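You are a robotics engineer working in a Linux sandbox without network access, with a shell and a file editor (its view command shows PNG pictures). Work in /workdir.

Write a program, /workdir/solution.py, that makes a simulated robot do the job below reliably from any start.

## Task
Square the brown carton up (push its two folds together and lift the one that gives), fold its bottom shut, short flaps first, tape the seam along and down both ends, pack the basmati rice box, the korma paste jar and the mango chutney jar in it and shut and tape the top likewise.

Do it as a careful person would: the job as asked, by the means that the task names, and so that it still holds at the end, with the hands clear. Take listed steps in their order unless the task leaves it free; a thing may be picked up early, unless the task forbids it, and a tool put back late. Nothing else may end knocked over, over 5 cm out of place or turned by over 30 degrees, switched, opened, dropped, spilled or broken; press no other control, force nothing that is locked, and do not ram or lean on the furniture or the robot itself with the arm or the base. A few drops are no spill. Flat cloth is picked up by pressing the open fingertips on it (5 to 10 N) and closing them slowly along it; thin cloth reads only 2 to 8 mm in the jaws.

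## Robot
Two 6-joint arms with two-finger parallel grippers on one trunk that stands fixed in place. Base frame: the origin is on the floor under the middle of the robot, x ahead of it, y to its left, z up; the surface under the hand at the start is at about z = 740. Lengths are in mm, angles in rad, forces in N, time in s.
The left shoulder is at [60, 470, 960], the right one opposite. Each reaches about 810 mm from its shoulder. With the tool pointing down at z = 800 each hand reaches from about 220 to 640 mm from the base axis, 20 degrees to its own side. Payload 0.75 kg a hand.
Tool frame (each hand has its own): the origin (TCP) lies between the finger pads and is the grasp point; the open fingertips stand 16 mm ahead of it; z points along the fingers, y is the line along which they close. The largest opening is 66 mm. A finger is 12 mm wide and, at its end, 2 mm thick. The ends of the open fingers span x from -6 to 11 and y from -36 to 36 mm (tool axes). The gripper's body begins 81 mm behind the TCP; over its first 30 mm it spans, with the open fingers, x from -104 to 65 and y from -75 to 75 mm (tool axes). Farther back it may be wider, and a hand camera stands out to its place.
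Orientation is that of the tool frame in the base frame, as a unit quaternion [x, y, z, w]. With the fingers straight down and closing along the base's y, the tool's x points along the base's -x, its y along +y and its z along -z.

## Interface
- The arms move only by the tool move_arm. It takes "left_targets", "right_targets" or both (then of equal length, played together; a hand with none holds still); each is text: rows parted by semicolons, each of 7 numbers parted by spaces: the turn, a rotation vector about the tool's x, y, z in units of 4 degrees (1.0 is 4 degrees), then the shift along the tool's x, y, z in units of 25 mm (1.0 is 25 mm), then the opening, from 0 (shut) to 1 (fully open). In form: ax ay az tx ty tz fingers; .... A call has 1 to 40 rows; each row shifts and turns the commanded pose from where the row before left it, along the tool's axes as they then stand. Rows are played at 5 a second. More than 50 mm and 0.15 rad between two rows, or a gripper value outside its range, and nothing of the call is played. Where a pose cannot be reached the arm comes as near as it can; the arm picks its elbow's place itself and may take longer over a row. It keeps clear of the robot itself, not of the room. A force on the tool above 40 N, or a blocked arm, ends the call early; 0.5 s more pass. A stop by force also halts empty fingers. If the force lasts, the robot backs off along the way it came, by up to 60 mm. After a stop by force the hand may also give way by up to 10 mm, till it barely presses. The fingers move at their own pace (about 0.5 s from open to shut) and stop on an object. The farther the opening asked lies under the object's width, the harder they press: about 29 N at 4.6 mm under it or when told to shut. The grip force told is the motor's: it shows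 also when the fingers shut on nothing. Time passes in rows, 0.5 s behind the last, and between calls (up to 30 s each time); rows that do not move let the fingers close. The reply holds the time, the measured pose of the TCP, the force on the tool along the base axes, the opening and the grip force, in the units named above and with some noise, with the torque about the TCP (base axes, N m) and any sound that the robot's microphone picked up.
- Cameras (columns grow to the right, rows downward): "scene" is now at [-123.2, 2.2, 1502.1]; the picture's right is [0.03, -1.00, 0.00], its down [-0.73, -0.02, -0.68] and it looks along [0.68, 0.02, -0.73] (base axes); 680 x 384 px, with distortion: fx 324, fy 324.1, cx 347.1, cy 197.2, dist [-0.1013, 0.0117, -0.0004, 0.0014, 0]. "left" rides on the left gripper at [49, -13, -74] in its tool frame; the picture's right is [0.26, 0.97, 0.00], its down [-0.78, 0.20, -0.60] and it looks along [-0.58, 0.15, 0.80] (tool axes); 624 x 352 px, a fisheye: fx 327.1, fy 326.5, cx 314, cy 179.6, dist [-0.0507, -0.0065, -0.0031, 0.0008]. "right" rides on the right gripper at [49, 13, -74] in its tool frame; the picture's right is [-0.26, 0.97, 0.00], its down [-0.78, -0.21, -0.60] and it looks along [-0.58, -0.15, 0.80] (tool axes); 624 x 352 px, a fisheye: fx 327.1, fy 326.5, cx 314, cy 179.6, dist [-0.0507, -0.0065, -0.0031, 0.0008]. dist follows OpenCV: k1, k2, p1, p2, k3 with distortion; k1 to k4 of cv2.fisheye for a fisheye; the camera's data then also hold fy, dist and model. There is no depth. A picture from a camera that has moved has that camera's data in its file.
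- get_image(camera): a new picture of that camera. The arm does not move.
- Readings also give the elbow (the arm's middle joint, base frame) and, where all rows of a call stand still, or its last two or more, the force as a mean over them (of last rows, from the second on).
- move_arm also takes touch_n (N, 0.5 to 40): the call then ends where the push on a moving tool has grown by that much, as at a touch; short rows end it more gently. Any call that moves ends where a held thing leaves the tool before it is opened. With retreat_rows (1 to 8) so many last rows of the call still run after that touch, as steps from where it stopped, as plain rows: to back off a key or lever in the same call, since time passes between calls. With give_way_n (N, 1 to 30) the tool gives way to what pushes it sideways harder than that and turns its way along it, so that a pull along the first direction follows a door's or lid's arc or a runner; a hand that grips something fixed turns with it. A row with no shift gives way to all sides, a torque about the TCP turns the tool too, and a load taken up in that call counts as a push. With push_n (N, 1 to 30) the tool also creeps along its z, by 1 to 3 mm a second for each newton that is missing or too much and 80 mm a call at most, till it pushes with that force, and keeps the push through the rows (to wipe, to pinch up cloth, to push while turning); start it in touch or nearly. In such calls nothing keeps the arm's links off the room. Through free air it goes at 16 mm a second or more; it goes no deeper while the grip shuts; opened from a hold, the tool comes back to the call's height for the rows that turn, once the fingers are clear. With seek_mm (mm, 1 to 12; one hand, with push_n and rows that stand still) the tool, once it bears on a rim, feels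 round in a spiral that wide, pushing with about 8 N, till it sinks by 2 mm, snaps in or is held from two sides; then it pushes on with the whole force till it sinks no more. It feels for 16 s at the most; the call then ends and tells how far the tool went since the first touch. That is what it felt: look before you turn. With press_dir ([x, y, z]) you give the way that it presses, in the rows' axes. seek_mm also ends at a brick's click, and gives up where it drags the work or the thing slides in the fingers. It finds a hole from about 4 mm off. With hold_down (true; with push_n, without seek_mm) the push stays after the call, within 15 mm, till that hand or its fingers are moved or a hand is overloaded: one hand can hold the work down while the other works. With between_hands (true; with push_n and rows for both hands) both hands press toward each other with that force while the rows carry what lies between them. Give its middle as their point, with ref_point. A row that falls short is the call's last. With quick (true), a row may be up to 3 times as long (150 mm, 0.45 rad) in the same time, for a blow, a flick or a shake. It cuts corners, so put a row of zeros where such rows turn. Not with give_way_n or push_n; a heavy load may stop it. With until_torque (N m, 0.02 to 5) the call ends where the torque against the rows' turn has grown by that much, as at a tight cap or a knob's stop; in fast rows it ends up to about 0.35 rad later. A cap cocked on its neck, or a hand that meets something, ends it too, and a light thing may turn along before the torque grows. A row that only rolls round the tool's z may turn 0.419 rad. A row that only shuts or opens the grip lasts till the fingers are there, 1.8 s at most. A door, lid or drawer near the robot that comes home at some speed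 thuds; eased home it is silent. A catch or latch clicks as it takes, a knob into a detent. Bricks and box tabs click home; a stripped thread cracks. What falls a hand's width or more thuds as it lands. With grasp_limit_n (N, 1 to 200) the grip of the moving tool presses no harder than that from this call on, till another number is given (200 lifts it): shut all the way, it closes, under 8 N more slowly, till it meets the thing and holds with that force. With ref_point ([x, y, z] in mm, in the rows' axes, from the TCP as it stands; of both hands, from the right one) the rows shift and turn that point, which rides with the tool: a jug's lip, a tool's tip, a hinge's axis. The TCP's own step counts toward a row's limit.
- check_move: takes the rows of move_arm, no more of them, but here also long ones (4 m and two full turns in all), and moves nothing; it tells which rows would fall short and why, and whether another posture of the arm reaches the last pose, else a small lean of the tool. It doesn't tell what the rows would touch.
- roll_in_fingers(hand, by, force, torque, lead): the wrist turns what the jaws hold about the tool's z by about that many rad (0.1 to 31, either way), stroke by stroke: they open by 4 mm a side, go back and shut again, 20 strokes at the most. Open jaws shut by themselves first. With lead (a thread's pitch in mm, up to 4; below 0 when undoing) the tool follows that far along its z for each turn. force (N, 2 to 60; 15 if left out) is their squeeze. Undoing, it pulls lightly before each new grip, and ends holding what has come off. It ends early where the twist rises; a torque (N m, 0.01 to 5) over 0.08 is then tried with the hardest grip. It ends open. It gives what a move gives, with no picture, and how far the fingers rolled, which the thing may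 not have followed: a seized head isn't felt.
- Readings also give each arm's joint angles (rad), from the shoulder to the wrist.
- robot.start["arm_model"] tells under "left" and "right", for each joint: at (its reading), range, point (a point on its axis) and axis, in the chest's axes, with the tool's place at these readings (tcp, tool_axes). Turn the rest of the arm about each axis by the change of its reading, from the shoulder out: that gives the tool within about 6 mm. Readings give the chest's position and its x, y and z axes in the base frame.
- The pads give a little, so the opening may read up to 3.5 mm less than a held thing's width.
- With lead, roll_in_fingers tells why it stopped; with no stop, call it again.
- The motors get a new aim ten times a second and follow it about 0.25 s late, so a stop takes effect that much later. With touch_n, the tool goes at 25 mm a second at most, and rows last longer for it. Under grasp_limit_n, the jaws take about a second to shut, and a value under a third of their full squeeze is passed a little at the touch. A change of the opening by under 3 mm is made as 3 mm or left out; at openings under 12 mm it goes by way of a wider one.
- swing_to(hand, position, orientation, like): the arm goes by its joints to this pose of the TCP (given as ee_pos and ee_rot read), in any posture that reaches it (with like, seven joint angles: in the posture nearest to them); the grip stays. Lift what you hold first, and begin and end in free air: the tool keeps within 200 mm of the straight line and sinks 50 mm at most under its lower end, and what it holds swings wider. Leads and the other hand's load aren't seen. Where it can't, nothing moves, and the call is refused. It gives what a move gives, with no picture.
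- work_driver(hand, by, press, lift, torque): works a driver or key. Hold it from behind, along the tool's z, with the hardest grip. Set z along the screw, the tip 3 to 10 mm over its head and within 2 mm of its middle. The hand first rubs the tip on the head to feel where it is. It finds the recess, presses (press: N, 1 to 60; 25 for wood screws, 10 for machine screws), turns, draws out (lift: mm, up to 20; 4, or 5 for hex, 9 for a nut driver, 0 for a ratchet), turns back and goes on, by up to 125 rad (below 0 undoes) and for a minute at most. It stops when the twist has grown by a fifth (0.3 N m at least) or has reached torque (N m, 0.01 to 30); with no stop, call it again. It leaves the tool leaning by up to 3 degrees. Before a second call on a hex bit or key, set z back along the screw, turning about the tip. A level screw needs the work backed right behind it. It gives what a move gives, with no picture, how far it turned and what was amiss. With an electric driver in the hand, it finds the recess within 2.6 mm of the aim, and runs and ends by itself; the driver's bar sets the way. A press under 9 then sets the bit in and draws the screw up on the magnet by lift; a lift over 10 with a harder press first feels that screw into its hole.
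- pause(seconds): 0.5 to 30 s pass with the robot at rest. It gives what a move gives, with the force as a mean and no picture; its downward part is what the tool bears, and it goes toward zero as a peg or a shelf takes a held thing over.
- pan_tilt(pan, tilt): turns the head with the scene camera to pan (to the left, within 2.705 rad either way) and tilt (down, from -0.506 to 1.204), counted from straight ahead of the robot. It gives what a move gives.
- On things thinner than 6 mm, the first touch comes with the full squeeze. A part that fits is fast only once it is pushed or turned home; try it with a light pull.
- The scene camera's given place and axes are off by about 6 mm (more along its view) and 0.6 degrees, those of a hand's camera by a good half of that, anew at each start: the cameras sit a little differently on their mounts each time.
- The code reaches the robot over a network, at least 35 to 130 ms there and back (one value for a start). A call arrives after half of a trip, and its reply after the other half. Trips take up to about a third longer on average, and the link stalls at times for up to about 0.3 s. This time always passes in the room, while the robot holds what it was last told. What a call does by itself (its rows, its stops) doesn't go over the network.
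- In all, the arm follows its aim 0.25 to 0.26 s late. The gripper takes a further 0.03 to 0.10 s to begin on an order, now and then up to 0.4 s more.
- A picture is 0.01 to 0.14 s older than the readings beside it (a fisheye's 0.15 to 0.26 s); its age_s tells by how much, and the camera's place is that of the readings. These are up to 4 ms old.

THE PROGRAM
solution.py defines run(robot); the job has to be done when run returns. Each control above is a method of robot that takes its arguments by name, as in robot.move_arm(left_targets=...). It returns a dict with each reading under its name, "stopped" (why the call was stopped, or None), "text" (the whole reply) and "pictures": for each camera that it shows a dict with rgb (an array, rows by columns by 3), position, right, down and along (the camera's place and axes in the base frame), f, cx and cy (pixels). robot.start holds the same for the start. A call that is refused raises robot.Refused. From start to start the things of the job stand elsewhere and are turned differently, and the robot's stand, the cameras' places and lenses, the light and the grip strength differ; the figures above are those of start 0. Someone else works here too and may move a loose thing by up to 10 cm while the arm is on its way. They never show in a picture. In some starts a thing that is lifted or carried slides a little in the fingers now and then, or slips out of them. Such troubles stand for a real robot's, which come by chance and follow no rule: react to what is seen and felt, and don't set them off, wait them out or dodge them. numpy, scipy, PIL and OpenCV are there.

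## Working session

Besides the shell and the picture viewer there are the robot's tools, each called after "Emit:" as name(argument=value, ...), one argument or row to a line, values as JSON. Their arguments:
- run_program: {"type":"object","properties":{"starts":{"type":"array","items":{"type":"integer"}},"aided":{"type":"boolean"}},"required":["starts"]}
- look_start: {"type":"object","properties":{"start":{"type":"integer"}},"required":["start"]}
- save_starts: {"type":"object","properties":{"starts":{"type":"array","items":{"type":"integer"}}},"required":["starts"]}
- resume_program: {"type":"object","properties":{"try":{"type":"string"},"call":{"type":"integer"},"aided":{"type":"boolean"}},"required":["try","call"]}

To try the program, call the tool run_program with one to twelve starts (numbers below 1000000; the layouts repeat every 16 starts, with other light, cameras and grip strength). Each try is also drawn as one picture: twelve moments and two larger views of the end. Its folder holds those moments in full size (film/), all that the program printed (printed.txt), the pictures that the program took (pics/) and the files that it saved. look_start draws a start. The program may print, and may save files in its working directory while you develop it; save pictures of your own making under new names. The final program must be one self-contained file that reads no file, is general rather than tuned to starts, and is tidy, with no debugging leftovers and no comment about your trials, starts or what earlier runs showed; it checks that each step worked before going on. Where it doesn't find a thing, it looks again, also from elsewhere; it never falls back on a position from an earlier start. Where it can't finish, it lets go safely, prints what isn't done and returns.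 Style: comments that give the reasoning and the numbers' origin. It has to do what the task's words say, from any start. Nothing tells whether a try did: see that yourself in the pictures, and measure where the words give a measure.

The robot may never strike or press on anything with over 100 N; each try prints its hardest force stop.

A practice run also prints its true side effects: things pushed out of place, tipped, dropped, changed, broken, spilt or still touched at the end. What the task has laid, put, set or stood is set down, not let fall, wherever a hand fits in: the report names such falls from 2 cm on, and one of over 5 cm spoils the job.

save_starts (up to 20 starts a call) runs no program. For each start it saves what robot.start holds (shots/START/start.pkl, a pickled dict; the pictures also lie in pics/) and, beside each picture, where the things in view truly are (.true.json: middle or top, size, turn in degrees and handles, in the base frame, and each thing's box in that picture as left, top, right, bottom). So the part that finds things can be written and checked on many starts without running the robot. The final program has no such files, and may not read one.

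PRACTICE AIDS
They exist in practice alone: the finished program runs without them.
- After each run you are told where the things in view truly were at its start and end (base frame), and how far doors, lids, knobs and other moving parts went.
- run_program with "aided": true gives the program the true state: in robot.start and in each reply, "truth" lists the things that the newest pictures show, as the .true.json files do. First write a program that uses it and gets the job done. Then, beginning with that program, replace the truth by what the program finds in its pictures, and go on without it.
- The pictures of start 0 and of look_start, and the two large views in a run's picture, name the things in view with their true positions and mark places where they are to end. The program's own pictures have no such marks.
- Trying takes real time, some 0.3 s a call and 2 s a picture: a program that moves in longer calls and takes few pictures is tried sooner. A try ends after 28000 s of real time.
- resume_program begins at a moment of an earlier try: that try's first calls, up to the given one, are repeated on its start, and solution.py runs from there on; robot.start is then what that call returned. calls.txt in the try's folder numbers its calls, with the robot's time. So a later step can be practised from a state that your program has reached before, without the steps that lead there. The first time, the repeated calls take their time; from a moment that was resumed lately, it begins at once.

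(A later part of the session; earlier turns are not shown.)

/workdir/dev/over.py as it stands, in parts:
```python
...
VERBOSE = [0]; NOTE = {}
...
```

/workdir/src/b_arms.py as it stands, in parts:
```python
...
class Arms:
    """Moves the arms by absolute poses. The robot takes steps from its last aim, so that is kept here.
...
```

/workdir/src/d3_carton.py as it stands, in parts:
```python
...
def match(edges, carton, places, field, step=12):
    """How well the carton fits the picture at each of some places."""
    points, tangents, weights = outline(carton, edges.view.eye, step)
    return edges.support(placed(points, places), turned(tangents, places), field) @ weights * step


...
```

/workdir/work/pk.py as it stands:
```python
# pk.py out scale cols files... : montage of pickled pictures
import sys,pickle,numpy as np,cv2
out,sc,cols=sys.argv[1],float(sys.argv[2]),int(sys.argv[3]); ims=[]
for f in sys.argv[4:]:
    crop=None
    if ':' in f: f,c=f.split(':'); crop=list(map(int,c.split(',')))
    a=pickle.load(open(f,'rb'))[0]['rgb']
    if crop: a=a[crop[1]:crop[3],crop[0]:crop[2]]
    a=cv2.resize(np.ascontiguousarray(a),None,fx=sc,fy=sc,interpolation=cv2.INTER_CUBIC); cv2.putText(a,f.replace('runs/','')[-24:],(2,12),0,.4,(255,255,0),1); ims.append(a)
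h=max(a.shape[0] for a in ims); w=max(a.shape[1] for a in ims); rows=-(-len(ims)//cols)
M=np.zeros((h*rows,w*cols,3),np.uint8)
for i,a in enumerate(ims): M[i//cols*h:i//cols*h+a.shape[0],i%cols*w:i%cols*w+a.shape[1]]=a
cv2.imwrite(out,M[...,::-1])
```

```bash
cd /workdir && cat src/d1_camera.py src/d1_check.py dev/over.py; cat bld
```

```text
# ------------------------------------------------------------------------------------------------
# Pictures
# ------------------------------------------------------------------------------------------------

class View:
    """A picture with its camera's geometry."""

    def __init__(self, picture, scale=1):
        self.rgb = cv2.resize(np.float32(picture["rgb"]), None, fx=scale, fy=scale, interpolation=cv2.INTER_AREA)
        self.eye = vec(*picture["position"])
        a, _, b = np.linalg.svd(np.column_stack([picture["right"], picture["down"], picture["along"]]))
        self.axes = a @ b
        self.focal = scale * vec(picture["f"], picture["fy"])
        self.middle = scale * (vec(picture["cx"], picture["cy"]) + 0.5) - 0.5
        self.dist, self.fisheye = vec(*picture["dist"]), picture["model"] == "fisheye"

    def pixels(self, points):
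        x, y, z = np.moveaxis((points - self.eye) @ self.axes, -1, 0)
        k = self.dist
        if self.fisheye:
            r = np.hypot(x, y) + 1e-9
            t = np.arctan2(r, z)
            scale = t * np.polyval([*k[::-1], 1], t * t) / r
            return np.stack([x * scale, y * scale], -1) * self.focal + self.middle
        x, y = x / z, y / z
        r2 = x * x + y * y
        scale = 1 + r2 * (k[0] + r2 * (k[1] + r2 * k[4]))
        return np.stack([x * scale + 2 * k[2] * x * y + k[3] * (r2 + 2 * x * x),
                         y * scale + k[2] * (r2 + 2 * y * y) + 2 * k[3] * x * y], -1) * self.focal + self.middle

    def rays(self, pixels):
        matrix = np.vstack([np.column_stack([np.diag(self.focal), self.middle]), Z])
        undistort = cv2.fisheye.undistortPoints if self.fisheye else cv2.undistortPoints
        flat = undistort(np.asarray(pixels, float).reshape(-1, 1, 2), matrix, self.dist).reshape(np.shape(pixels))
        return np.concatenate([flat, np.ones_like(flat[..., :1])], -1) @ self.axes.T

    def onto(self, points, origin, normal):
        """The points, moved along their lines of sight into a plane."""
        rays = points - self.eye
        return self.eye + rays * ((origin - self.eye) @ normal / (rays @ normal))[..., None]

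    def sample(self, image, points):
        """An image of the picture's size, read off where the points appear; 0 outside it."""
        return read_off(image, self.pixels(points))


def read_off(image, pixels):
    flat = np.float32(pixels).reshape(-1, 2)
    rows = np.pad(flat, ((0, -len(flat) % 1024), (0, 0))).reshape(-1, 1024, 2)
    values = cv2.remap(np.float32(image), rows, None, cv2.INTER_LINEAR).reshape(-1, *image.shape[2:])
    return values[:len(flat)].reshape(*pixels.shape[:-1], *image.shape[2:])


def blurred(image, sigma):
    return cv2.GaussianBlur(np.float32(image), (0, 0), sigma)


class Edges:
    """A picture's edges as a field of doubled angles, which tells an edge's direction but not its sign or strength."""

    def __init__(self, view):
        self.view = view
        red, green, blue = np.moveaxis(np.log(blurred(view.rgb, 0.7) + 10), -1, 0)
        # Card differs from pine more in hue than in brightness, so hue counts more.
        channels = np.dstack([(red + green + blue) / 3, 2 * (red - green), 1.5 * (green - blue)])
        dx, dy = (cv2.Sobel(channels, cv2.CV_32F, *order, scale=1 / 8) for order in ((1, 0), (0, 1)))
        field = np.dstack([(dx * dx - dy * dy).sum(-1), (2 * dx * dy).sum(-1)])
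        field /= (dx * dx + dy * dy).sum(-1, keepdims=True) + 0.025 ** 2
        # The robot is dark and grey, and what it hides neither speaks for a fit nor against it.
        robot = ndimage.binary_opening((red - blue < 0.4) & (red < np.percentile(red, 80) - 0.6), np.ones((3, 3)))
        free = np.float32(~ndimage.binary_dilation(robot, iterations=2))[..., None]
        field = (field - blurred(field, 8)) * free
        self.fine, self.coarse = (np.dstack([blurred(field, sigma) * gain, free]) for sigma, gain in ((0.6, 1), (2, 1.8)))

    def support(self, points, tangents, field):
        """For each point of an outline, how well the picture shows an edge there: about 0.5 if so, -0.12 if not."""
        pixels = self.view.pixels(points)
        x, y = np.moveaxis(self.view.pixels(points + tangents) - pixels, -1, 0)
        a, b, free = np.moveaxis(read_off(field, pixels), -1, 0)
        return (a * (y * y - x * x) - b * 2 * x * y) / (x * x + y * y + 1e-3) - 0.12 * free


# ------------------------------------------------------------------------------------------------
# Calibration
# ------------------------------------------------------------------------------------------------

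# The left arm's joints for its looks at the table; the right arm mirrors them. Each joint varies
# widely, so that its error shows apart from the others', and the fingers stay 170 mm or more up.
LOOKS = [(0, -10, 135, -65, 30, -115), (-15, 35, 65, -15, 100, -125), (-25, 35, 65, -10, 95, -15),
         (-55, -20, 140, 55, 45, 135), (-25, 30, 80, -45, 85, 50), (-40, 30, 70, -50, 75, 50),
         (-50, 20, 95, 45, 30, 55), (-60, 30, 65, 40, 70, 145)]
MIRROR = vec(-1, 1, 1, -1, 1, -1)
CAMERAS = (*HANDS, "scene")
# How large the errors are said to be: of each joint, and of a camera's place and turn in its own axes.
JOINT_SPREAD, MOUNT_SPREAD = vec(1.5, 1, 1, 3, 2, 2), vec(4, 4, 6, 0.5, 0.5, 0.5)

Shot = namedtuple("Shot", "camera view reading")


def true_camera(shot, offsets, mounts):
    """Where the camera truly was, and its axes, given the errors of the joints and of the cameras' mounts."""
    view, mount = shot.view, mounts[shot.camera]
    eye, axes = view.eye + view.axes @ mount[:3], view.axes @ Rotation.from_rotvec(np.radians(mount[3:])).as_matrix()
    if shot.camera == "scene":
        return eye, axes
    hand = bent(shot.camera, shot.reading, offsets[shot.camera])
    spin = hand.axes @ shot.reading.axes.T
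    return hand.p + spin @ (eye - shot.reading.p), spin @ axes


def surface_with(frame):
    """A grid over the table's top and the flat carton on it, whose top rises from 7 to 12.5 mm."""
    x, y = np.mgrid[270:720:1.25, -680:640:1.25]
    flat = np.dstack([x, y, 0 * x])
    u, w = (flat - frame.c) @ frame.u, (flat - frame.c) @ frame.w
    height = np.interp(u, (-40, 112), (12.5, 7)) * (abs(u + 75) < 187) * (abs(w) < HALF_WALL + FLAP)
    return flat + (TABLE + blurred(height, 6))[..., None] * Z


def spots_in(view, table):
    """Distinct spots of the wood's grain and the carton's print, in a map of that surface, with their looks."""
    green = np.log(view.sample(view.rgb[..., 1], table) + 10)
    # The fingers are dark, and what lies far aside is seen too flatly.
    clear = (green > np.log(0.3 * np.percentile(view.rgb[..., 1], 90) + 10)) & (
        np.linalg.norm(table - view.eye, axis=-1) < 2 * (view.eye[2] - TABLE))
    grain = np.uint8(np.clip(128 + 400 * (green - blurred(green, 12)), 0, 255))
    sift = cv2.SIFT_create(contrastThreshold=0.012, edgeThreshold=14)
    spots = sift.detect(grain, cv2.erode(np.uint8(clear), np.ones((13, 13), np.uint8)))
    spots = sorted({spot.pt: spot for spot in spots}.values(), key=lambda spot: -spot.response * spot.size)[:2000]
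    for spot in spots:
        spot.angle = 0      # all maps lie the same way round
    spots, looks = sift.compute(grain, spots)
    return read_off(table, np.array([spot.pt for spot in spots])) if spots else [], looks


def same_spots(first, second):
    """Pairs of places that look alike in two maps and agree on one distortion between them."""
    (a, a_looks), (b, b_looks) = first, second
    if min(len(a), len(b)) < 10:
        return []
    unlike = spatial.distance.cdist(a_looks, b_looks) + 1e3 * (spatial.distance.cdist(a, b) > 70)
    best, runner_up = np.partition(unlike, 1, axis=1)[:, :2].T
    sure = (best < 0.8 * runner_up) & (best < 300)
    a, b = a[sure], b[unlike.argmin(1)[sure]]
    if len(a) < 10:
        return []
    _, agree = cv2.findHomography(a[:, :2], b[:, :2], cv2.RANSAC, 2.5)
    pairs = [pair for pair, fits in zip(zip(a, b), agree) if fits]
    return pairs[::1 + len(pairs) // 60] if len(pairs) >= 10 else []


def calibration(shots, table):
    """The errors of joints and mounts with which all pictures show the table's spots at the same places."""
    maps = [spots_in(shot.view, table) for shot in shots]
    pairs = [((i, j), pair) for i in range(len(maps)) for j in range(i) for pair in same_spots(maps[i], maps[j])]
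    if len(pairs) < 100:
        raise Setback("the cameras find too little in common")
    index, points = map(np.array, zip(*pairs))
    eyes = np.array([shot.view.eye for shot in shots])[index]
    rays = np.einsum("nki,nkij->nkj", points - eyes, np.array([shot.view.axes for shot in shots])[index])
    pixel = np.linalg.norm((rays ** 2).sum(-1) / (eyes[..., 2] - TABLE), axis=1) / shots[0].view.focal[0]
    # A spot above the table misses only along the line between the two eyes, so the two ways count apart.
    along = eyes[:, 0] - points[:, 0]
    along = along / along[:, 2:] - (eyes[:, 1] - points[:, 1]) / (eyes[:, 1, 2:] - TABLE)
    along /= np.linalg.norm(along, axis=1, keepdims=True)
    ways = np.stack([along, np.cross(Z, along)], 1) / pixel[:, None, None]

    def errors(numbers):
        numbers = numbers.reshape(5, 6)
        return dict(zip(HANDS, numbers[:2] * JOINT_SPREAD)), dict(zip(CAMERAS, numbers[2:] * MOUNT_SPREAD))

    def misses(numbers):
        eye, axes = (np.array(part)[index] for part in zip(*(true_camera(shot, *errors(numbers)) for shot in shots)))
        sight = np.einsum("nkij,nkj->nki", axes, rays)
        hits = eye + sight * (points[:, :1, 2:] - eye[..., 2:]) / sight[..., 2:]
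        return np.einsum("nki,ni->nk", ways, hits[:, 0] - hits[:, 1]).ravel()

    # Gauss-Newton steps that heed ever fewer of the misses, down to those of about a pixel.
    numbers = np.zeros(30)
    for tolerance in (30, 15, 8, 4, 2, 1.5, 1, 1, 1):
        miss = misses(numbers)
        slopes = np.column_stack([misses(numbers + step) - miss for step in 1e-3 * np.eye(30)]) * 1e3
        for _ in range(4):
            weighted = slopes.T / (1 + (miss / tolerance) ** 2) ** 2
            step = -np.linalg.solve(weighted @ slopes + 2 * np.eye(30), weighted @ miss + 2 * numbers)
            numbers, miss = numbers + step, miss + slopes @ step
    if (abs(miss) < 1.5).mean() < 0.5:
        raise Setback("the cameras do not agree")
    return errors(numbers)

# ---------------- development overlay ----------------
import os, pickle, sys, traceback, time
np.set_printoptions(precision=1, suppress=True, linewidth=220)
TRUTH = {}; FRESH = set(); N = [0]
def _short(n): return n.replace('brown carton ', '')
_call = Arms.call
def call(self, control, **k):
    N[0] += 1
    try: r = _call(self, control, **k)
    except Setback:
        N[0] -= 1; raise
    if control in ('get_image', 'move_arm') and r.get('truth'): FRESH.clear()
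    for t in r.get('truth', []):
        TRUTH[_short(t['name'])] = t
        if control in ('get_image', 'move_arm'): FRESH.add(_short(t['name']))
    for l in r['text'].split('\n'):
        if not l.startswith(('time', 'left_', 'right_', 'chest', 'head pan', 'taken', 'stops so far', 'left joints allow', 'right joints allow', 'heard: rip')) or 'snap' in l or 'thud' in l: print(f'    >>[{N[0]}]', l[:250])
    if control == 'get_image':
        c = k['camera']; os.makedirs('p', exist_ok=True); p = r['pictures'][c]
        pickle.dump((p, r.get('truth'), {a: v for a, v in self.reply.items() if a not in ('pictures', 'truth')}, dict(NOTE)), open(f'p/{N[0]:03d}{c[0]}.pkl', 'wb'))
    elif VERBOSE[0] and control in ('move_arm', 'swing_to'):
        hs = [h for h in HANDS if h + '_targets' in k or k.get('hand') == h]
        print(f'  [{N[0]}]', *[f'{h[0]} {self.measured(h).p.round().astype(int)} e{(self.measured(h).p - self.aim[h].p).round().astype(int)} F{self.force(h).round().astype(int)} w{self.width(h)} |' for h in hs], (gun_brief(self, r) if JOB[0].gun_rest else brief()) if control == 'move_arm' else '')
        if VERBOSE[0] > 1:
            if VERBOSE[0] == 2 and 'tape' in LOUD and not (JOB[0].gun_rest and self.measured('right').p[1] > -300): return r
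            NOTE.clear(); NOTE['what'] = 'film'; self.call('get_image', camera='scene')
            if JOB[0].gun_rest: print('        ', gun_brief(self, r))
            for c in ('right', 'left')[:VERBOSE[0] - 2]: self.call('get_image', camera=c)
    return r
Arms.call = call
VERBOSE = [0]; NOTE = {}
WALLS = ('left', 'right', 'front', 'back')
def angles(all=False):
    return ' '.join(''.join(w[0] for w in k.split()) + f"={TRUTH[k]['now']:.0f}" for k in sorted(FRESH) if 'now' in TRUTH[k] and 1.5 < abs(TRUTH[k]['now']) and (k == "left wall" or not 88 < TRUTH[k]["now"] < 92) and k not in ('back wall', 'right wall'))
def gun_brief(a, r):
    j = JOB[0]; f = j.carton.frame; top = vec(0, 0, HINGE.get(j.carton.stance, 0) + 2); m = a.measured('right')
    return f'est {(j.roller_at(f) - top).round().astype(int)}' + (f' true {(f.local(true_roller(TRUTH, m.axes)) - top).round().astype(int)}' if 'red tape gun' in FRESH else '') + ' RIP' * r['text'].replace('grip', '').count('rip')
def brief():
    try: c = true_carton(TRUTH, FRESH, JOB[0].carton)
    except Exception: c = None
    return (f"({c.frame.c[0]:.0f},{c.frame.c[1]:.0f}) {wrap(c.frame.psi):.0f} t{NOTE['tilt']:.0f} " if c else '') + angles()
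def true_carton(T, fresh, guess=None):
    sh = next((f(T[k]['now']) for k, f in (('left wall', lambda a: a), ('right wall', lambda a: a), ('back wall', lambda a: 180 - a)) if k in fresh and 'now' in T[k]), T['left wall']['now'] if 'left wall' in T else guess.shear if guess else 90)
    d = vec(-sin(sh), -cos(sh), 0)
    mid = {'front': -76.75 * d, 'back': 76.75 * d, 'left': 111.75 * Y, 'right': -111.75 * Y}
    if sh < 60:
        o = -75 * d; n = vec(-cos(sh), sin(sh), 0); e = 3.5 * X
        mid = {'front': o, 'back': -o - e, 'left': 110 * Y - e, 'right': -110 * Y}
    A, B = [], []
    for s in WALLS:
        k = 'brown carton' if s == 'front' else s + ' wall'
        if k in fresh: A.append(mid[s]); B.append(T[k]['centre'])
        for end, z in (('bottom', -1), ('top', 1)):
            k = f'{s} {end} flap'
            if k in fresh: A.append(mid[s] + z * Z * (51 if s in ('front', 'back') else 47)); B.append(T[k]['pivot'])
    if 'brown carton' in fresh and 'inside' in fresh:
        C = vec(*T['brown carton']['centre']); y = heading(T['brown carton']['yaw']); y = y * np.sign(y @ (guess.frame.u if guess else Y))
        A += [mid['front'] + vec(-76.5, 0, -45), mid['front'] + 100 * Y]; B += [T['inside']['top'], C + 100 * y]
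    if len(A) < 3: return None
    A, B = np.array(A), np.array(B, float); R = Rotation.align_vectors(B - B.mean(0), A - A.mean(0))[0].as_matrix(); c = B.mean(0) - R @ A.mean(0)
    st = max(((LYING, -R[2, 0]), (ON_SIDE, R[2, 0]), (UPRIGHT, R[2, 2]), (BOTTOM_UP, -R[2, 2]), ('end', abs(R[2, 1]))), key=lambda x: x[1])
    if st[0] == LYING: c = c + R @ mid['front']
    flaps = tuple(T[k]['now'] if k in T else (guess.flaps[i] if guess else 0) for i, k in enumerate(f'{s} {e} flap' for e in ('bottom', 'top') for s in WALLS))
    out = Carton(st[0], Frame(c, bearing(R[:, 1]) - 90), sh, flaps); NOTE['tilt'] = np.degrees(np.arccos(min(1, st[1]))); NOTE['z'] = c[2]
    return out
def tell(c): return f'{c.stance} {c.frame.c[:2]} psi {wrap(c.frame.psi):.1f} sh {c.shear:.0f} flaps {np.round(c.flaps).astype(int)}'
TNAME = {RICE: 'basmati rice box', KORMA: 'korma paste jar', MANGO: 'mango chutney jar'}
def true_gun(T):
    g = T['red tape gun']; return Frame(g['centre'], g['yaw'])
def true_roller(T, axes):
    g = T['red tape gun']; C = vec(*g['centre']); e = unit(C - g['handles'][0]); up = -(axes @ turn(Y, -GUN_LEAN))[:, 2]
    gz = unit(up - e * (e @ up)); gx = turn(gz, -10.36) @ e
    return C + 138 * gx - 55 * np.cross(gz, gx)
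def after(cls, name, report, what=None):
    old = getattr(cls, name)
    def new(s, *a, **k):
        NOTE.clear(); NOTE.update(what=what or name, args=plain(a)); t = time.process_time()
        r = old(s, *a, **k)
        try: print(f'   [{N[0]}] {name} {time.process_time() - t:.1f}s:', report(r, *a, **k))
        except Exception as x: print(f'   [{N[0]}] {name}: (no report: {x!r})')
        return r
    new.__name__ = name; setattr(cls, name, new)
def plain(o):
    if type(o).__name__ in ('Pose', 'Carton', 'Good'): return {'_t': type(o).__name__, 'a': plain(tuple(o))}
    if isinstance(o, Frame): return {'_t': 'Frame', 'a': (o.c, o.psi)}
    if type(o) in (list, tuple): return type(o)(map(plain, o))
    if type(o) is dict: return {k: plain(v) for k, v in o.items()}
    return o
def r_carton(c, guess, *a):
    t = true_carton(TRUTH, FRESH, guess) if TRUTH else None
    if t is None: return tell(c)
    pickle.dump((t.stance, t.frame.c, t.frame.psi, t.shear, t.flaps, NOTE['tilt'], NOTE['z']), open(f'p/{N[0]:03d}.true', 'wb'))
    d = t.frame.local(c.frame.c)[:2]; dpsi = wrap(c.frame.psi - t.frame.psi); bad = norm(d) > 12 or abs(dpsi) > 4 or abs(c.shear - t.shear) > 8 or c.stance != t.stance
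    return f"{tell(c)} | err {d} {dpsi:.1f} true {t.stance if t.stance != c.stance else ''} sh {t.shear:.0f} {np.round(t.flaps).astype(int)} tilt {NOTE['tilt']:.0f}" + (' EYE-OFF' if bad else '')
def r_good(n, g):
    t = TRUTH.get(TNAME[n]); return f'{n[0]} {g.p} {g.yaw:.0f}' + (f" err {(g.p - t['centre'])[:2]} {wrap(g.yaw - t['yaw'], 180) if n == RICE else 0:.0f} z {t['centre'][2]:.0f} tilt {t.get('tilt')}" if t else '')
def r_gun(g, *a):
    t = true_gun(TRUTH) if 'red tape gun' in TRUTH else None
    return f'{g.c[:2]} {g.psi:.0f}' + (f' err {(g.c - t.c)[:2]} {wrap(g.psi - t.psi):.0f}' if t else '')
def r_roller(r, guess, *a):
    m = JOB[0].arms.measured('right'); G = turn(Y, GUN_LEAN); f = JOB[0].carton.frame
    return f'{G @ r} guess {G @ guess} at {f.local(m.p + m.axes @ r)}' + (f' true {f.local(true_roller(TRUTH, m.axes))}' if 'red tape gun' in FRESH else '')
after(Eyes, 'calibrate', lambda r, c: ' '.join(map(str, [*JOB[0].arms.offsets.values(), *JOB[0].eyes.mounts.values()])), 'calib')
after(Eyes, 'carton', r_carton); after(Eyes, 'carton_by_hands', r_carton); after(Eyes, 'carton_under_hand', lambda r, h, c: c.frame.local(r.c)[:2])
after(Eyes, 'goods', lambda r, *a: ' | '.join(r_good(n, g) for n, g in r.items()))
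after(Eyes, 'good_under_hand', lambda r, n, g: r_good(n, r), 'good'); after(Eyes, 'room', lambda *a: '')
after(Eyes, 'gun', r_gun); after(Eyes, 'gun_under_hand', r_gun, 'gun hover'); after(Eyes, 'roller', r_roller); after(Eyes, 'tape_on', lambda r, c: r)
_find = Eyes.find
def find(s, what, hand, detect, least, view=None):
    def told(v):
        r = detect(v); print(f'      {what} score {r[0]:.2f}' + (' LOW' if r[0] < least else '')); return r
    return _find(s, what, hand, told, least, view)
Eyes.find = find
import warnings; warnings.simplefilter("ignore")
JOB = []
def save(job):
    os.makedirs('state', exist_ok=True); a = job.arms
    pickle.dump(plain(dict(job={k: v for k, v in vars(job).items() if k not in ('arms', 'eyes')}, aim=a.aim, cal=(a.offsets, job.eyes.mounts), i=STEP[0], T=TRUTH,
                           reply={k: v for k, v in a.reply.items() if k != 'pictures'})), open(f'state/{N[0]}.pkl', 'wb')); STEP[1] = N[0]
STEP = [0, 0]
class Enough(Exception): pass
_to_do, _count, _back = Job.to_do, Job.count, Job.stand_back
def to_do(s): save(s); print(f'-- @{N[0]}'); return _to_do(s)
def count(s, name):
    if name != 'setback':
        STEP[0] += 1
        if name == STOP or STEP[0] > LAST: raise Enough
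        VERBOSE[0] = LOUD.get(name, 1); print(f'== {STEP[0]} {name} @{STEP[1]} t={s.arms.reply["time"]:.0f} real {time.time() - T0:.0f}')
    elif s.tries[name] >= PATIENCE: raise GiveUp('patience')
    return _count(s, name)
def where(): return ' < '.join(f'{f.name}:{f.lineno}' for f in traceback.extract_tb(sys.exc_info()[2])[::-1] if f.name not in ('new', 'call', 'go_on', 'work', 'run', 'find'))
def stand_back(s):
    print(f'!! [{N[0]}] {sys.exc_info()[1]} :: {where()}')
    NOTE.clear(); NOTE['what'] = 'film'; s.arms.call('get_image', camera='scene'); _back(s)
Job.to_do, Job.count, Job.stand_back = to_do, count, stand_back
def revive(o):
    if isinstance(o, dict): return globals()[o['_t']](*map(revive, o['a'])) if '_t' in o else {k: revive(v) for k, v in o.items()}
    if type(o) in (list, tuple): return type(o)(map(revive, o))
    return o
def run(robot):
    old = sys.stdout; sys.stdout = open('log.txt', 'w', buffering=1)
    job = Job(robot); JOB.append(job)
    try:
        if RESUME:
            st, n = min(((revive(pickle.load(open(f'/workdir/runs/{r}/state/{c}.pkl', 'rb'))), c) for r, c in RESUME), key=lambda x: abs(x[0]['reply']['time'] - robot.start.get('time', 0)))
            vars(job).update(st['job']); job.arms.aim = st['aim']; job.arms.offsets, job.eyes.mounts = st['cal']; STEP[0] = st['i']; TRUTH.update(st['T']); N[0] = n; job.arms.reply = st['reply']
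            job.tries = Counter(job.tries); job.tries['setback'] = 0; job.go_on(lost=True)
        else: job.work()
        print('== done @', N[0], f'real {time.time() - T0:.0f}')
    except Enough: print('== enough @', N[0])
    except Exception as x:
        print(f'!! END [{N[0]}] {x!r} :: {where()}')
        try: NOTE['what'] = 'film'; job.arms.call('get_image', camera='scene')
        except Exception: pass
    sys.stdout = old
T0 = time.time()
#!/usr/bin/env python3
# bld [stop=step] [patience=N] [last=N] [loud=step:level,...] [from=run@call] [x=extra.py] [final]
import sys,glob,os,py_compile
a=dict(x.split('=',1) if '=' in x else (x,1) for x in sys.argv[1:])
src=''.join(open(f).read() for f in sorted(glob.glob('/workdir/src/*.py')))
if 'final' not in a:
    res=None
    if 'from' in a:
        res=[(os.path.basename(sorted(glob.glob(f'/workdir/runs/{r}*'))[0]),int(c)) for r,c in (x.split('@') for x in a['from'].split(','))]
    loud={k:int(v) for k,v in (x.split(':') for x in a.get('loud','').split(',') if x)}
    src+=f"\nRESUME={res!r}; STOP={a.get('stop')!r}; PATIENCE={int(a.get('patience',3))}; LAST={int(a.get('last',99))}; LOUD={loud!r}\n"+open('/workdir/dev/over.py').read()
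    if 'x' in a: src+=open(a['x']).read()
open('/workdir/solution.py','w').write(src); py_compile.compile('/workdir/solution.py',doraise=True)
```

```bash
cd /workdir && W=230 ./sl 43 8 8 131; echo; W=230 ./sl 52 7 7 131
```

```text
== 8 fold_short_bottom @157 t=280 real 318
 [159] l [277 147 1017] e[-2 1 -9] F[-5 7 -3] w52.4 | r [265 -250 1022] e[-3 -4 -4] F[-4 -5 -2] w51.7 | (342,-53) 1 lw=42
 [160] l [339 56 1015] e[-1 1 -11] F[-9 12 -5] w52.4 | r [343 -168 1019] e[0 -3 -7] F[-6 -8 -4] w51.7 | (342,-53) 1 lw=42
 [161] carton_by_hands 0.9s: bottom up [342.4 -56.5] psi 1.2 sh 42 flaps [0 0 0 0 0 0 0 0] | err [-3.5 0.5] 0.0 true sh 42 [0 0 0 1 0 0 1 0] tilt 0
 [162] l [340 54 974] e[-1 -1 -7] F[0 -1 4] w52.4 | r [343 -166 979] e[0 -1 -2] F[2 1 5] w51.7 | (342,-53) 1 lw=42
 [163] l [340 54 974] e[-1 0 -7] F[2 -2 5] w2.7 | r [343 -166 978] e[0 -1 -3] F[4 3 7] w2.7 | (341,-54) 2 lw=42
 [164] l [345 55 973] e[-7 -5 -8] F[3 -7 9] w3.7 | r [353 -160 978] e[1 0 -3] F[-2 -2 2] w3.7 | (350,-51) 2 ftf=-2 lw=135
 [165] l [311 49 973] e[10 3 -8] F[9 -10 8] w2.4 | r [406 -147 978] e[-2 -1 -3] F[-9 -8 0] w2.7 | (361,-47) 25 ftf=9 lw=121 rtf=-2
 [166] l [265 10 973] e[1 1 -8] F[-5 13 -2] w2.4 | r [450 -110 978] e[-1 -2 -3] F[-12 -12 1] w2.7 | (359,-48) 56 btf=3 lw=92
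 [167] carton_by_hands 0.7s: bottom up [357.4 -49.4] psi 55.5 sh 90 flaps [0 0 0 0 0 0 0 0] | err [0.7 -1.9] -0.5 true sh 92 [1 0 0 1 0 -1 -1 3] tilt 0
 [168] l [263 6 973] e[0 2 -8] F[-5 13 0] w2.4 | r [453 -106 978] e[-1 -2 -3] F[-12 -12 0] w2.7 | (359,-48) 59 btf=2 lw=92
 [169] carton_by_hands 0.6s: bottom up [356.8 -49.4] psi 58.2 sh 90 flaps [0 0 0 0 0 0 0 0] | err [1.5 -2.1] -0.4 true sh 92 [1 0 0 1 0 -1 -1 2] tilt 0
 [170] l [264 3 973] e[-5 -3 6] F[1 -3 18] w2.7 | r [453 -106 978] e[7 -9 -3] F[-8 -10 0] w2.7 | (359,-49) 59 lbf=3 lw=91
 [171] r [432 -77 967] e[25 -21 -3] F[4 -7 4] w48.3 | (351,-50) 60 btf=-3 ftf=2 lbf=6 lw=86 rbf=32
 [172] l [253 -1 963] e[-4 -1 -4] F[0 -1 6] w40.1 | (337,-40) 60 bbf=-3 btf=-2 lbf=6 lw=80 rbf=32
 [173] l [255 -2 1018] e[-2 -2 -19] F[-2 4 -5] w39.4 | (333,-37) 60 bbf=-3 lw=79 rbf=30
 [174] l [181 139 1028] e[1 -1 -9] F[2 -9 3] | (331,-35) 59 bbf=-4 lw=79 rbf=30
 [175] l [216 36 987] e[-1 0 -5] F[0 -1 4] | (331,-35) 59 bbf=-4 lw=79 rbf=30
 [176] l [284 -13 959] e[-20 -3 -8] F[-12 17 6] | (344,-44) 58 bbf=-2 fbf=-11 lbf=60 lw=82 rbf=32
 >>[177] stopped in row 9 (right hand): the force on the tool passed its limit at 40 N (the readings are from after the stop); the commanded pose is now the measured one
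 [177] l [284 -27 949] e[-23 -8 24] F[-1 2 0] | r [425 -80 968] e[18 0 47] F[-9 -10 1] w49.6 | (340,-54) 60 btf=-2 fbf=-15 ftf=6 lbf=70 lw=83 rbf=30
fold_short_bottom: stopped in row 9 (right hand): the force on the tool passed its limit at 40 N (the readings are from after the stop); the commanded pose is now the measured one
!! [177] stopped in row 9 (right hand): the force on the tool passed its limit at 40 N (the readings are from after the stop); the commanded pose is now the measured one :: play:290 < glide:304 < fold_short_bottom:1650
 [179] l [283 -27 1028] e[-1 -1 -12] F[-2 -1 -5] | (340,-53) 60 fbf=-9 ftf=4 lbf=35 lw=83 rbf=28
 [180] r [421 -74 971] e[-4 6 2] F[-3 -3 1] w65.6 | (358,14) 23 bbf=-2 fbf=-9 lbf=35 lw=76 rbf=18
 [181] r [422 -75 1024] e[-4 5 -16] F[8 7 -1] w65.6 | (358,14) 23 bbf=-2 fbf=-9 lbf=35 lw=76 rbf=18
 [182] l [302 470 1057] e[18 497 17] F[8 0 2] | 
 [183] r [301 -469 1056] e[-125 -389 16] F[7 0 4] w65.6 | 
-- @183
 carton score 467.19
 [184] carton 14.1s: bottom up [356.1 8.9] psi 26.9 sh 72 flaps [28 20 0 0 0 0 0 0] | err [-3.3 -4.4] 3.6 true sh 76 [35 18 -9 -2 0 -1 1 -1] tilt 0

== 7 fold_short_bottom @126 t=226 real 282
 [128] l [281 150 1021] e[-4 4 -5] F[-6 7 -2] w51.9 | r [271 -247 1021] e[-2 -4 -5] F[-4 -5 -2] w52.5 | (347,-55) 0 lw=41
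 [129] l [345 57 1018] e[-2 1 -8] F[-10 14 -6] w51.9 | r [349 -164 1020] e[0 0 -6] F[-7 -7 -4] w52.5 | (347,-55) 0 lw=41
 [130] carton_by_hands 0.9s: bottom up [348.9 -54. ] psi 0.7 sh 42 flaps [0 0 0 0 0 0 0 0] | err [1.5 2.1] 0.6 true sh 41 [0 0 0 -1 -1 0 1 0] tilt 0
 [131] l [346 57 969] e[-2 1 -12] F[6 -9 4] w51.9 | r [349 -164 979] e[0 0 -2] F[1 0 4] w52.5 | (347,-55) 0 lw=41
 [132] l [346 58 966] e[-1 2 -15] F[6 -9 3] w2.4 | r [349 -165 976] e[0 -1 -5] F[2 2 4] w2.4 | (347,-58) 1 lw=41
 [133] l [340 54 967] e[-12 -6 -14] F[0 -4 0] w2.7 | r [357 -164 976] e[5 -4 -5] F[3 1 3] w2.7 | (348,-58) 4 lbf=2 lw=135
 [134] l [303 46 967] e[1 0 -14] F[8 -15 4] w2.4 | r [407 -147 977] e[-1 0 -4] F[-9 -7 -1] w2.4 | (355,-53) 28 lw=117
 [135] l [265 12 973] e[1 3 -8] F[-5 14 -4] w2.4 | r [450 -110 976] e[-1 -2 -5] F[-11 -11 1] w2.4 | (357,-52) 56 t2 btf=3 lw=92
 [136] carton_by_hands 0.5s: bottom up [356.8 -48.8] psi 56.7 sh 89 flaps [0 0 0 0 0 0 0 0] | err [2.3 2.4] 0.7 true sh 91 [-1 1 0 -1 -1 0 -1 3] tilt 2
 [137] l [262 9 967] e[-9 -1 -1] F[0 -5 14] w2.4 | r [448 -107 976] e[5 -7 -5] F[-7 -9 0] w2.4 | (355,-52) 57 btf=4 lbf=2
 [138] r [417 -69 962] e[11 -11 -7] F[-10 -14 -1] w45.6 | (355,-53) 58 btf=2 lbf=2 rbf=56
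 [139] l [261 9 964] e[1 1 -3] F[2 -3 4] w39.3 | (346,-48) 58 lw=86 rbf=56
 [140] l [262 9 1029] e[1 1 -8] F[-8 15 -6] w39.3 | (346,-48) 58 lw=86 rbf=56
 [141] l [182 143 1031] e[0 -1 -6] F[2 -10 3] | (346,-48) 58 lw=86 rbf=56
 [142] l [219 41 990] e[-1 0 -2] F[-1 -2 4] | (346,-48) 58 lw=86 rbf=56
 [143] l [291 -8 961] e[-13 0 -6] F[-8 13 0] | (350,-52) 58 bbf=-2 fbf=-2 lbf=58 lw=86 rbf=56
 [144] l [304 -18 923] e[-4 -1 -1] F[-1 -3 7] | r [400 -76 905] e[-5 5 -16] F[12 14 1] | (351,-51) 59 lbf=97 lw=88 rbf=114
 [145] l [290 15 884] e[30 4 1] F[20 -23 8] | r [414 -79 877] e[-42 37 -6] F[-19 0 3] | (352,-39) 59 btf=5 ftf=-2 lbf=149 lw=91 rbf=149
 [147] l [298 -7 932] e[0 3 -23] F[3 -6 -4] | r [413 -88 936] e[-2 -1 -20] F[-2 0 -4] | (354,-49) 59 ftf=2 lw=88
 [148] l [252 85 1024] e[2 -3 -13] F[5 -11 2] | r [341 -165 1024] e[1 2 -13] F[9 8 3] | (354,-49) 59 ftf=2 lw=88
 [149] l [303 470 1056] e[53 382 19] F[8 0 3] | 
 [150] r [302 -470 1056] e[-38 -302 19] F[7 0 2] | 
-- @150
 carton score 960.38
 [151] carton 1.9s: bottom up [350.9 -46.2] psi 59.8 sh 90 flaps [88 88 0 0 0 0 0 0] | err [4.1 1.2] 0.8 true sh 88 [90 91 -1 -1 -1 0 2 1] tilt 0
```

```bash
cd /workdir && cat sl; ls runs | tail -15; ls runs/131_start43/p | tr '\n' ' '
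```

```text
#!/bin/bash
# sl start step [laststep] [run]: log of these steps
n=${4:-$(ls /workdir/runs | sort | tail -1 | cut -c1-3)}
awk -v a=$2 -v b=${3:-$2} '/^== [0-9]/{f=($2>=a&&$2<=b)} f' /workdir/runs/${n}_start$1/log.txt | grep -v '^  File\|^Trace\|^ *$\|^    [a-z]' | sed 's/\[ \+/[/g; s/  \+/ /g; s/ lw=90//; s/ t0//; s/ w0.0//g' | cut -c1-${W:-165}
130_start53
130_start54
130_start55
131_start43
131_start44
131_start47
131_start48
131_start49
131_start50
131_start51
131_start52
131_start53
131_start54
131_start55
131_start56
004.true 004s.pkl 005s.pkl 008l.pkl 009r.pkl 012l.pkl 013r.pkl 016l.pkl 017r.pkl 020l.pkl 021r.pkl 024l.pkl 025r.pkl 028l.pkl 029r.pkl 032l.pkl 033r.pkl 036l.pkl 037r.pkl 040s.pkl 041s.pkl 042s.pkl 045l.pkl 051s.pkl 056.true 056s.pkl 057s.pkl 058s.pkl 061l.pkl 077.true 077s.pkl 078s.pkl 079s.pkl 082l.pkl 099s.pkl 100s.pkl 101s.pkl 104.true 104s.pkl 113s.pkl 114s.pkl 115s.pkl 118.true 118s.pkl 129.true 129s.pkl 136.true 136s.pkl 139.true 139s.pkl 158.true 158s.pkl 161.true 161s.pkl 167.true 167s.pkl 169.true 169s.pkl 178s.pkl 184.true 184s.pkl 187.true 187s.pkl 194.true 194s.pkl 198.true 198s.pkl 205.true 205s.pkl 209.true 209s.pkl 216s.pkl 221s.pkl 226.true 226s.pkl 230.true 230s.pkl 237s.pkl 241.true 241s.pkl 248s.pkl 252.true 252s.pkl 259s.pkl 264s.pkl 
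```

```bash
cd /workdir && cat > work/of.py <<'E'
import sys,glob,re
for r in sys.argv[1:]:
  for d in sorted(glob.glob(f'/workdir/runs/{r}_*')):
    try: L=open(d+'/log.txt').read().split('\n')
    except: continue
    for i,l in enumerate(L):
        if l.startswith('==') and 'fold_short_bottom' in l:
            seg=[]
            for m in L[i+1:]:
                if m.startswith('=='): break
                seg.append(re.sub(r'\[ +','[',re.sub(' +',' ',m)))
            k=[j for j,m in enumerate(seg) if re.match(r' \[\d+\] r ',m)]
            if k: print(d[-11:], seg[0].split('|')[-1], '||', seg[k[0]-1].split('|',1)[1][:75], '||', seg[k[0]][7:])
            break
E
python3 work/of.py 128 130 131 | cut -c1-235
```

```text
130_start40  (353,-51) -1 t0 lw=41 ||  r [435 -112 977] e[8 -9 -4] F[-7 -10 0] w2.4 | (343,-56) 58 t0 btf=2 lbf=2 || r [399 -70 965] e[9 -10 -5] F[-7 -10 0] w45.6 | (342,-56) 59 t1 lbf=3 lw=89 rbf=58
130_start41  (347,-45) 1 t0 lw=40 ||  r [436 -113 978] e[9 -10 -3] F[-2 -7 2] w2.5 | (340,-52) 59 t0 btf=5 lbf=3 || r [408 -76 967] e[16 -14 -3] F[-3 -10 3] w46.5 | (336,-52) 60 t0 ftf=2 lbf=3 lw=86 rbf=47
130_start42  (347,-44) 1 t0 lw=40 ||  r [436 -113 977] e[9 -10 -4] F[-11 -14 0] w2.4 | (341,-52) 58 t0 btf=6 lbf || r [408 -78 966] e[18 -16 -4] F[-6 -14 0] w47.4 | (335,-53) 59 t0 ftf=2 lbf=3 lw=86 rbf=46
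130_start45  (344,-51) 0 t0 lw=41 ||  r [434 -113 978] e[7 -11 -3] F[-7 -10 2] w2.4 | (338,-54) 57 t0 btf=6 lbf= || r [407 -77 968] e[16 -16 -1] F[7 -3 6] w47.1 | (332,-53) 58 t0 btf=2 lbf=4 lw=87 rbf=44
130_start46  (345,-51) 1 t0 lw=41 ||  r [436 -107 977] e[7 -9 -4] F[0 -3 3] w2.5 | (338,-51) 60 t0 btf=2 lbf=2 l || r [408 -75 968] e[17 -16 -2] F[-4 -14 2] w47.4 | (333,-51) 61 t0 ftf=2 lbf=4 lw=88 rbf=42
130_start47  (341,-50) 1 t0 lw=42 ||  r [435 -114 978] e[8 -11 -3] F[0 -4 5] w2.5 | (334,-53) 58 t0 btf=4 lbf=2  || r [410 -77 967] e[17 -16 -3] F[4 -5 6] w47.0 | (329,-53) 60 t0 ftf=2 lbf=4 lw=85 rbf=44
130_start50  (351,-56) -0 t0 lw=40 ||  r [434 -110 977] e[7 -8 -4] F[8 4 11] w2.3 | (342,-57) 57 t0 btf=4 lbf=2 l || r [402 -72 965] e[10 -10 -5] F[3 -2 5] w45.5 | (341,-59) 57 t0 btf=2 lbf=2 lw=91 rbf=55
130_start53  (345,-56) 0 t0 lw=40 ||  r [434 -112 978] e[7 -9 -3] F[-5 -7 3] w2.4 | (337,-57) 57 t0 btf=4 lbf=2  || r [407 -75 968] e[14 -14 -1] F[6 -4 7] w47.3 | (331,-55) 59 t1 lbf=4 lw=86 rbf=43
130_start54  (346,-45) 0 t0 lw=41 ||  r [434 -112 977] e[7 -10 -4] F[0 -5 3] w2.4 | (335,-52) 58 t0 btf=2 lbf=2  || r [409 -77 967] e[16 -15 -3] F[-1 -8 3] w46.8 | (331,-52) 60 t0 lbf=3 lw=86 rbf=45
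130_start55  (341,-51) 1 t0 lw=42 ||  r [435 -112 977] e[7 -9 -4] F[1 -2 6] w2.4 | (336,-51) 58 t0 btf=2 lbf=3 l || r [401 -72 963] e[11 -11 -7] F[-8 -13 0] w45.8 | (335,-52) 58 t0 lbf=2 lw=90 rbf=57
131_start43  (342,-53) 1 t0 lw=42 ||  r [453 -106 978] e[7 -9 -3] F[-8 -10 0] w2.7 | (359,-49) 59 t0 lbf=3 lw=91 || r [432 -77 967] e[25 -21 -3] F[4 -7 4] w48.3 | (351,-50) 60 t0 btf=-3 ftf=2 lbf=6 lw=86 rbf=32
131_start47  (342,-51) 0 t0 lw=41 ||  r [449 -111 978] e[6 -11 -3] F[-8 -11 4] w2.5 | (348,-51) 59 t0 btf=10 lbf || r [419 -74 964] e[14 -15 -6] F[-3 -10 0] w45.6 | (345,-52) 60 t0 btf=7 lbf=3 lw=88 rbf=53
131_start48  (342,-47) 1 t0 lw=41 ||  r [450 -111 977] e[7 -11 -4] F[-1 -5 3] w2.5 | (351,-49) 57 t0 btf=3 lbf=2 || r [420 -72 966] e[14 -14 -4] F[-2 -9 2] w46.5 | (348,-49) 58 t1 lbf=3 lw=89 rbf=53
131_start49  (343,-48) 1 t0 lw=40 ||  r [450 -110 977] e[7 -11 -4] F[-10 -14 0] w2.5 | (352,-52) 57 t0 btf=4 lbf || r [414 -69 963] e[8 -10 -6] F[-11 -13 -2] w45.9 | (351,-54) 57 t0 btf=2 ftf=2 lbf=2 lw=90 rbf=59
131_start50  (348,-58) 0 t0 lw=41 ||  r [457 -102 977] e[6 -8 -4] F[-10 -12 1] w2.3 | (361,-55) 60 t0 btf=2 lbf= || r [432 -76 969] e[22 -22 -1] F[4 -8 6] w46.9 | (355,-56) 60 t0 lbf=5 lw=87 rbf=35
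131_start51  (344,-55) 0 t0 lw=40 ||  r [450 -110 978] e[7 -10 -3] F[-11 -13 0] w2.4 | (354,-54) 57 t0 btf=6 lbf || r [414 -69 963] e[9 -10 -6] F[-10 -12 -3] w45.8 | (351,-56) 58 t1 btf=3 lbf=3 lw=89 rbf=59
131_start52  (347,-55) 0 t0 lw=41 ||  r [448 -107 976] e[5 -7 -5] F[-7 -9 0] w2.4 | (355,-52) 57 t0 btf=4 lbf=2  || r [417 -69 962] e[11 -11 -7] F[-10 -14 -1] w45.6 | (355,-53) 58 t0 btf=2 lbf=2 lw=90 rbf=56
131_start53  (346,-56) 1 t0 lw=42 ||  r [453 -108 978] e[7 -9 -3] F[7 1 9] w2.4 | (354,-57) 59 t0 btf=3 lbf=2 lw || r [427 -75 969] e[22 -18 0] F[-6 -13 3] w47.3 | (348,-55) 61 t1 lbf=5 lw=84 rbf=38
131_start54  (344,-49) 1 t0 lw=40 ||  r [452 -109 977] e[6 -7 -4] F[-4 -7 0] w2.4 | (352,-50) 59 t0 btf=2 lbf=2  || r [425 -78 966] e[21 -19 -4] F[10 -1 8] w47.4 | (346,-50) 60 t0 lbf=5 lw=85 rbf=43
131_start55  (342,-52) 1 t0 lw=40 ||  r [452 -112 980] e[9 -12 -1] F[-4 -7 5] w2.4 | (355,-48) 57 t0 btf=4 lbf=2 || r [417 -70 965] e[11 -11 -5] F[1 -4 4] w44.8 | (353,-50) 58 t0 ftf=2 lbf=2 lw=90 rbf=58
131_start56  (349,-55) 0 t0 lw=41 ||  r [457 -107 977] e[8 -12 -4] F[-8 -13 2] w2.4 | (362,-55) 59 t0 btf=7 lbf= || r [415 -63 964] e[7 -9 -6] F[-6 -8 1] w45.6 | (360,-57) 59 t0 btf=4 lbf=2 lw=92 rbf=61
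```

```bash
cd /workdir && cat dev/x_film.py; cat > dev/x_split.py <<'E'

_play = Arms.play
def play(self, paths, **o):
    f = sys._getframe(2)
    if f.f_code.co_name == 'fold_short_bottom' and list(paths) == ['right'] and len(paths['right']) > 8:
        VERBOSE[0] = 3
        for k in range(0, len(paths['right']), 3): _play(self, {h: p[k:k + 3] for h, p in paths.items()}, **o)
        raise Enough
    return _play(self, paths, **o)
Arms.play = play
E
./bld from=131_start43@157 x=dev/x_split.py
```

```text
_thr = Job.through
def through(self, offsets, *ways, **o):
    if len(ways) == 3 and o.get('step') == 12:
        for w in ways:
            _thr(self, offsets, w, **o); self.eyes.pic('right', 'film'); self.eyes.pic('scene', 'film')
    else:
        _thr(self, offsets, *ways, **o); self.eyes.pic('right', 'film'); self.eyes.pic('scene', 'film')
Job.through = through
```

Emit:
resume_program(
  try="131_start43",
  call=157,
  aided=true,
)

```text
start 43: the program ran to its end; ended at 332 s after 31 calls; force stops 0; side effects: kit carton left bottom is still touched; kit carton right bottom is still touched; picture: runs/132_start43/film.png
truly, at the start (base frame, mm): brown carton middle [362.0, -162.0, 742.0], turned -69.0 degrees; basmati rice box middle [507.0, 96.0, 773.0], turned 36.0 degrees; brown carton inside top [320.0, -178.0, 818.0], turned -69.0 degrees; korma paste jar middle [386.0, 29.0, 773.0], turned -58.0 degrees; mango chutney jar middle [531.0, 242.0, 773.0], turned -148.0 degrees; lid middle [386.0, 29.0, 802.0], turned -58.0 degrees; lid middle [531.0, 242.0, 802.0], turned -148.0 degrees; gold star middle [445.0, 295.0, 777.0], turned -90.0 degrees; brown carton left bottom flap middle [270.0, -159.0, 748.0],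 turned to 0.0 degrees (shut 90.0, open 0.0); brown carton left wall middle [349.0, -129.0, 748.0], turned to 2.0 degrees (shut 90.0, open 0.0); brown carton front bottom flap middle [279.0, -194.0, 742.0], turned to 0.0 degrees (shut 90.0, open 0.0); wooden bead middle [380.0, 356.0, 752.0], turned 90.0 degrees; brown carton left top flap middle [429.0, -99.0, 748.0], turned to 0.0 degrees (shut 90.0, open 0.0); red candle middle [532.0, 323.0, 773.0], turned 90.0 degrees; wooden bead middle [442.0, 387.0, 752.0], turned 90.0 degrees; brown carton front top flap middle [445.0, -130.0, 742.0], turned to 0.0 degrees (shut 90.0, open 0.0)
truly, at the end (base frame, mm): brown carton middle [311.0, -114.0, 866.0], turned -31.0 degrees; basmati rice box middle [295.0, 241.0, 773.0], turned -90.0 degrees; brown carton inside top [351.0, -48.0, 911.0], turned -31.0 degrees; korma paste jar middle [372.0, 232.0, 773.0], turned -44.0 degrees; mango chutney jar middle [531.0, 242.0, 773.0], turned -148.0 degrees; brown carton left bottom flap middle [261.0, 6.0, 951.0], turned to 5.6 degrees (shut 90.0, open 0.0); brown carton right bottom flap middle [429.0, -94.0, 942.0], turned to 40.3 degrees (shut 90.0, open 0.0); brown carton back bottom flap middle [395.0, 14.0, 955.0], turned to 0.7 degrees (shut 90.0, open 0.0); brown carton left wall middle [257.0, 8.0, 866.0], turned to 87.4 degrees (shut 90.0, open 0.0); brown carton right wall middle [449.0, -107.0, 867.0], turned to 87.4 degrees (shut 90.0, open 0.0); brown carton front bottom flap middle [311.0, -114.0, 955.0], turned to 0.4 degrees (shut 90.0, open 0.0); brown carton back wall middle [396.0, 14.0, 866.0], turned to 92.6 degrees (shut 90.0, open 0.0); brown carton right top flap middle [450.0, -108.0, 782.0], turned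 to -1.2 degrees (shut 90.0, open 0.0); brown carton left top flap middle [257.0, 8.0, 781.0], turned to -0.3 degrees (shut 90.0, open 0.0); brown carton back top flap middle [396.0, 15.0, 778.0], turned to -1.2 degrees (shut 90.0, open 0.0); brown carton front top flap middle [312.0, -113.0, 778.0], turned to 1.4 degrees (shut 90.0, open 0.0)
truly, parts that move: brown carton left bottom flap turns from 90 (shut) to 0 (open) degrees: 0 at the start, 0 to 6 on the way, 5.6 at the end; brown carton left wall turns from 90 (shut) to 0 (open) degrees: 2 at the start, 2 to 135 on the way, 87.4 at the end; brown carton front bottom flap turns from 90 (shut) to 0 (open) degrees: 0 at the start, 0 to 0.4 on the way, 0.4 at the end; brown carton left top flap turns from 90 (shut) to 0 (open) degrees: 0 at the start, -0.3 to 0 on the way, -0.3 at the end; brown carton front top flap turns from 90 (shut) to 0 (open) degrees: 0 at the start, -2.1 to 6.4 on the way, 1.4 at the end; brown carton back bottom flap turns from 90 (shut) to 0 (open) degrees: 0 at the start, -3.2 to 0.7 on the way, 0.7 at the end; brown carton back wall turns from 90 (shut) to 0 (open) degrees: 178 at the start, 45 to 178 on the way, 92.6 at the end; brown carton back top flap turns from 90 (shut) to 0 (open) degrees: 0 at the start, -1.2 to 2.9 on the way, -1.2 at the end
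```

```bash
cd /workdir && W=200 ./sl 43 8 8 132 | tail -8; ls runs/132_start43/p; cd runs/132_start43/p; python3 /workdir/work/pk.py /workdir/work/a.png 1 2 $(ls *r.pkl); python3 /workdir/work/pk.py /workdir/work/b.png 3 2 $(ls 17*s.pkl 18*s.pkl | sed 's/$/:270,110,480,260/')
```

```text
 [170] l [266 4 973] e[-4 -1 6] F[0 0 17] w2.7 | r [455 -104 977] e[8 -8 -4] F[6 1 10] w2.7 | (360,-48) 59 btf=3 ftf=-2 lbf=3 lw=91
 [171] r [440 -94 973] e[9 -8 -11] F[0 -4 -2] w30.6 | (358,-50) 59 lbf=3 lw=91 rbf=7
 [174] r [432 -88 977] e[13 -13 -7] F[-8 -13 -3] w45.9 | (356,-51) 59 t1 lbf=4 lw=92 rbf=12
 [177] r [428 -81 974] e[18 -16 -7] F[-7 -14 -3] w46.2 | (356,-51) 59 t1 lbf=5 lw=92 rbf=27
 [180] r [425 -76 970] e[17 -16 -7] F[-7 -14 -2] w45.9 | (355,-50) 59 t1 lbf=6 lw=91 rbf=41
 [183] r [427 -74 968] e[19 -17 -4] F[-5 -14 1] w47.3 | (354,-50) 59 t1 lbf=6 lw=89 rbf=41
 [186] r [428 -74 967] e[20 -18 -3] F[-5 -14 1] w47.6 | (353,-50) 59 lbf=6 lw=87 rbf=40
== enough @ 188
158.true
158s.pkl
161.true
161s.pkl
167.true
167s.pkl
169.true
169s.pkl
172s.pkl
173r.pkl
175s.pkl
176r.pkl
178s.pkl
179r.pkl
181s.pkl
182r.pkl
184s.pkl
185r.pkl
187s.pkl
188r.pkl
```

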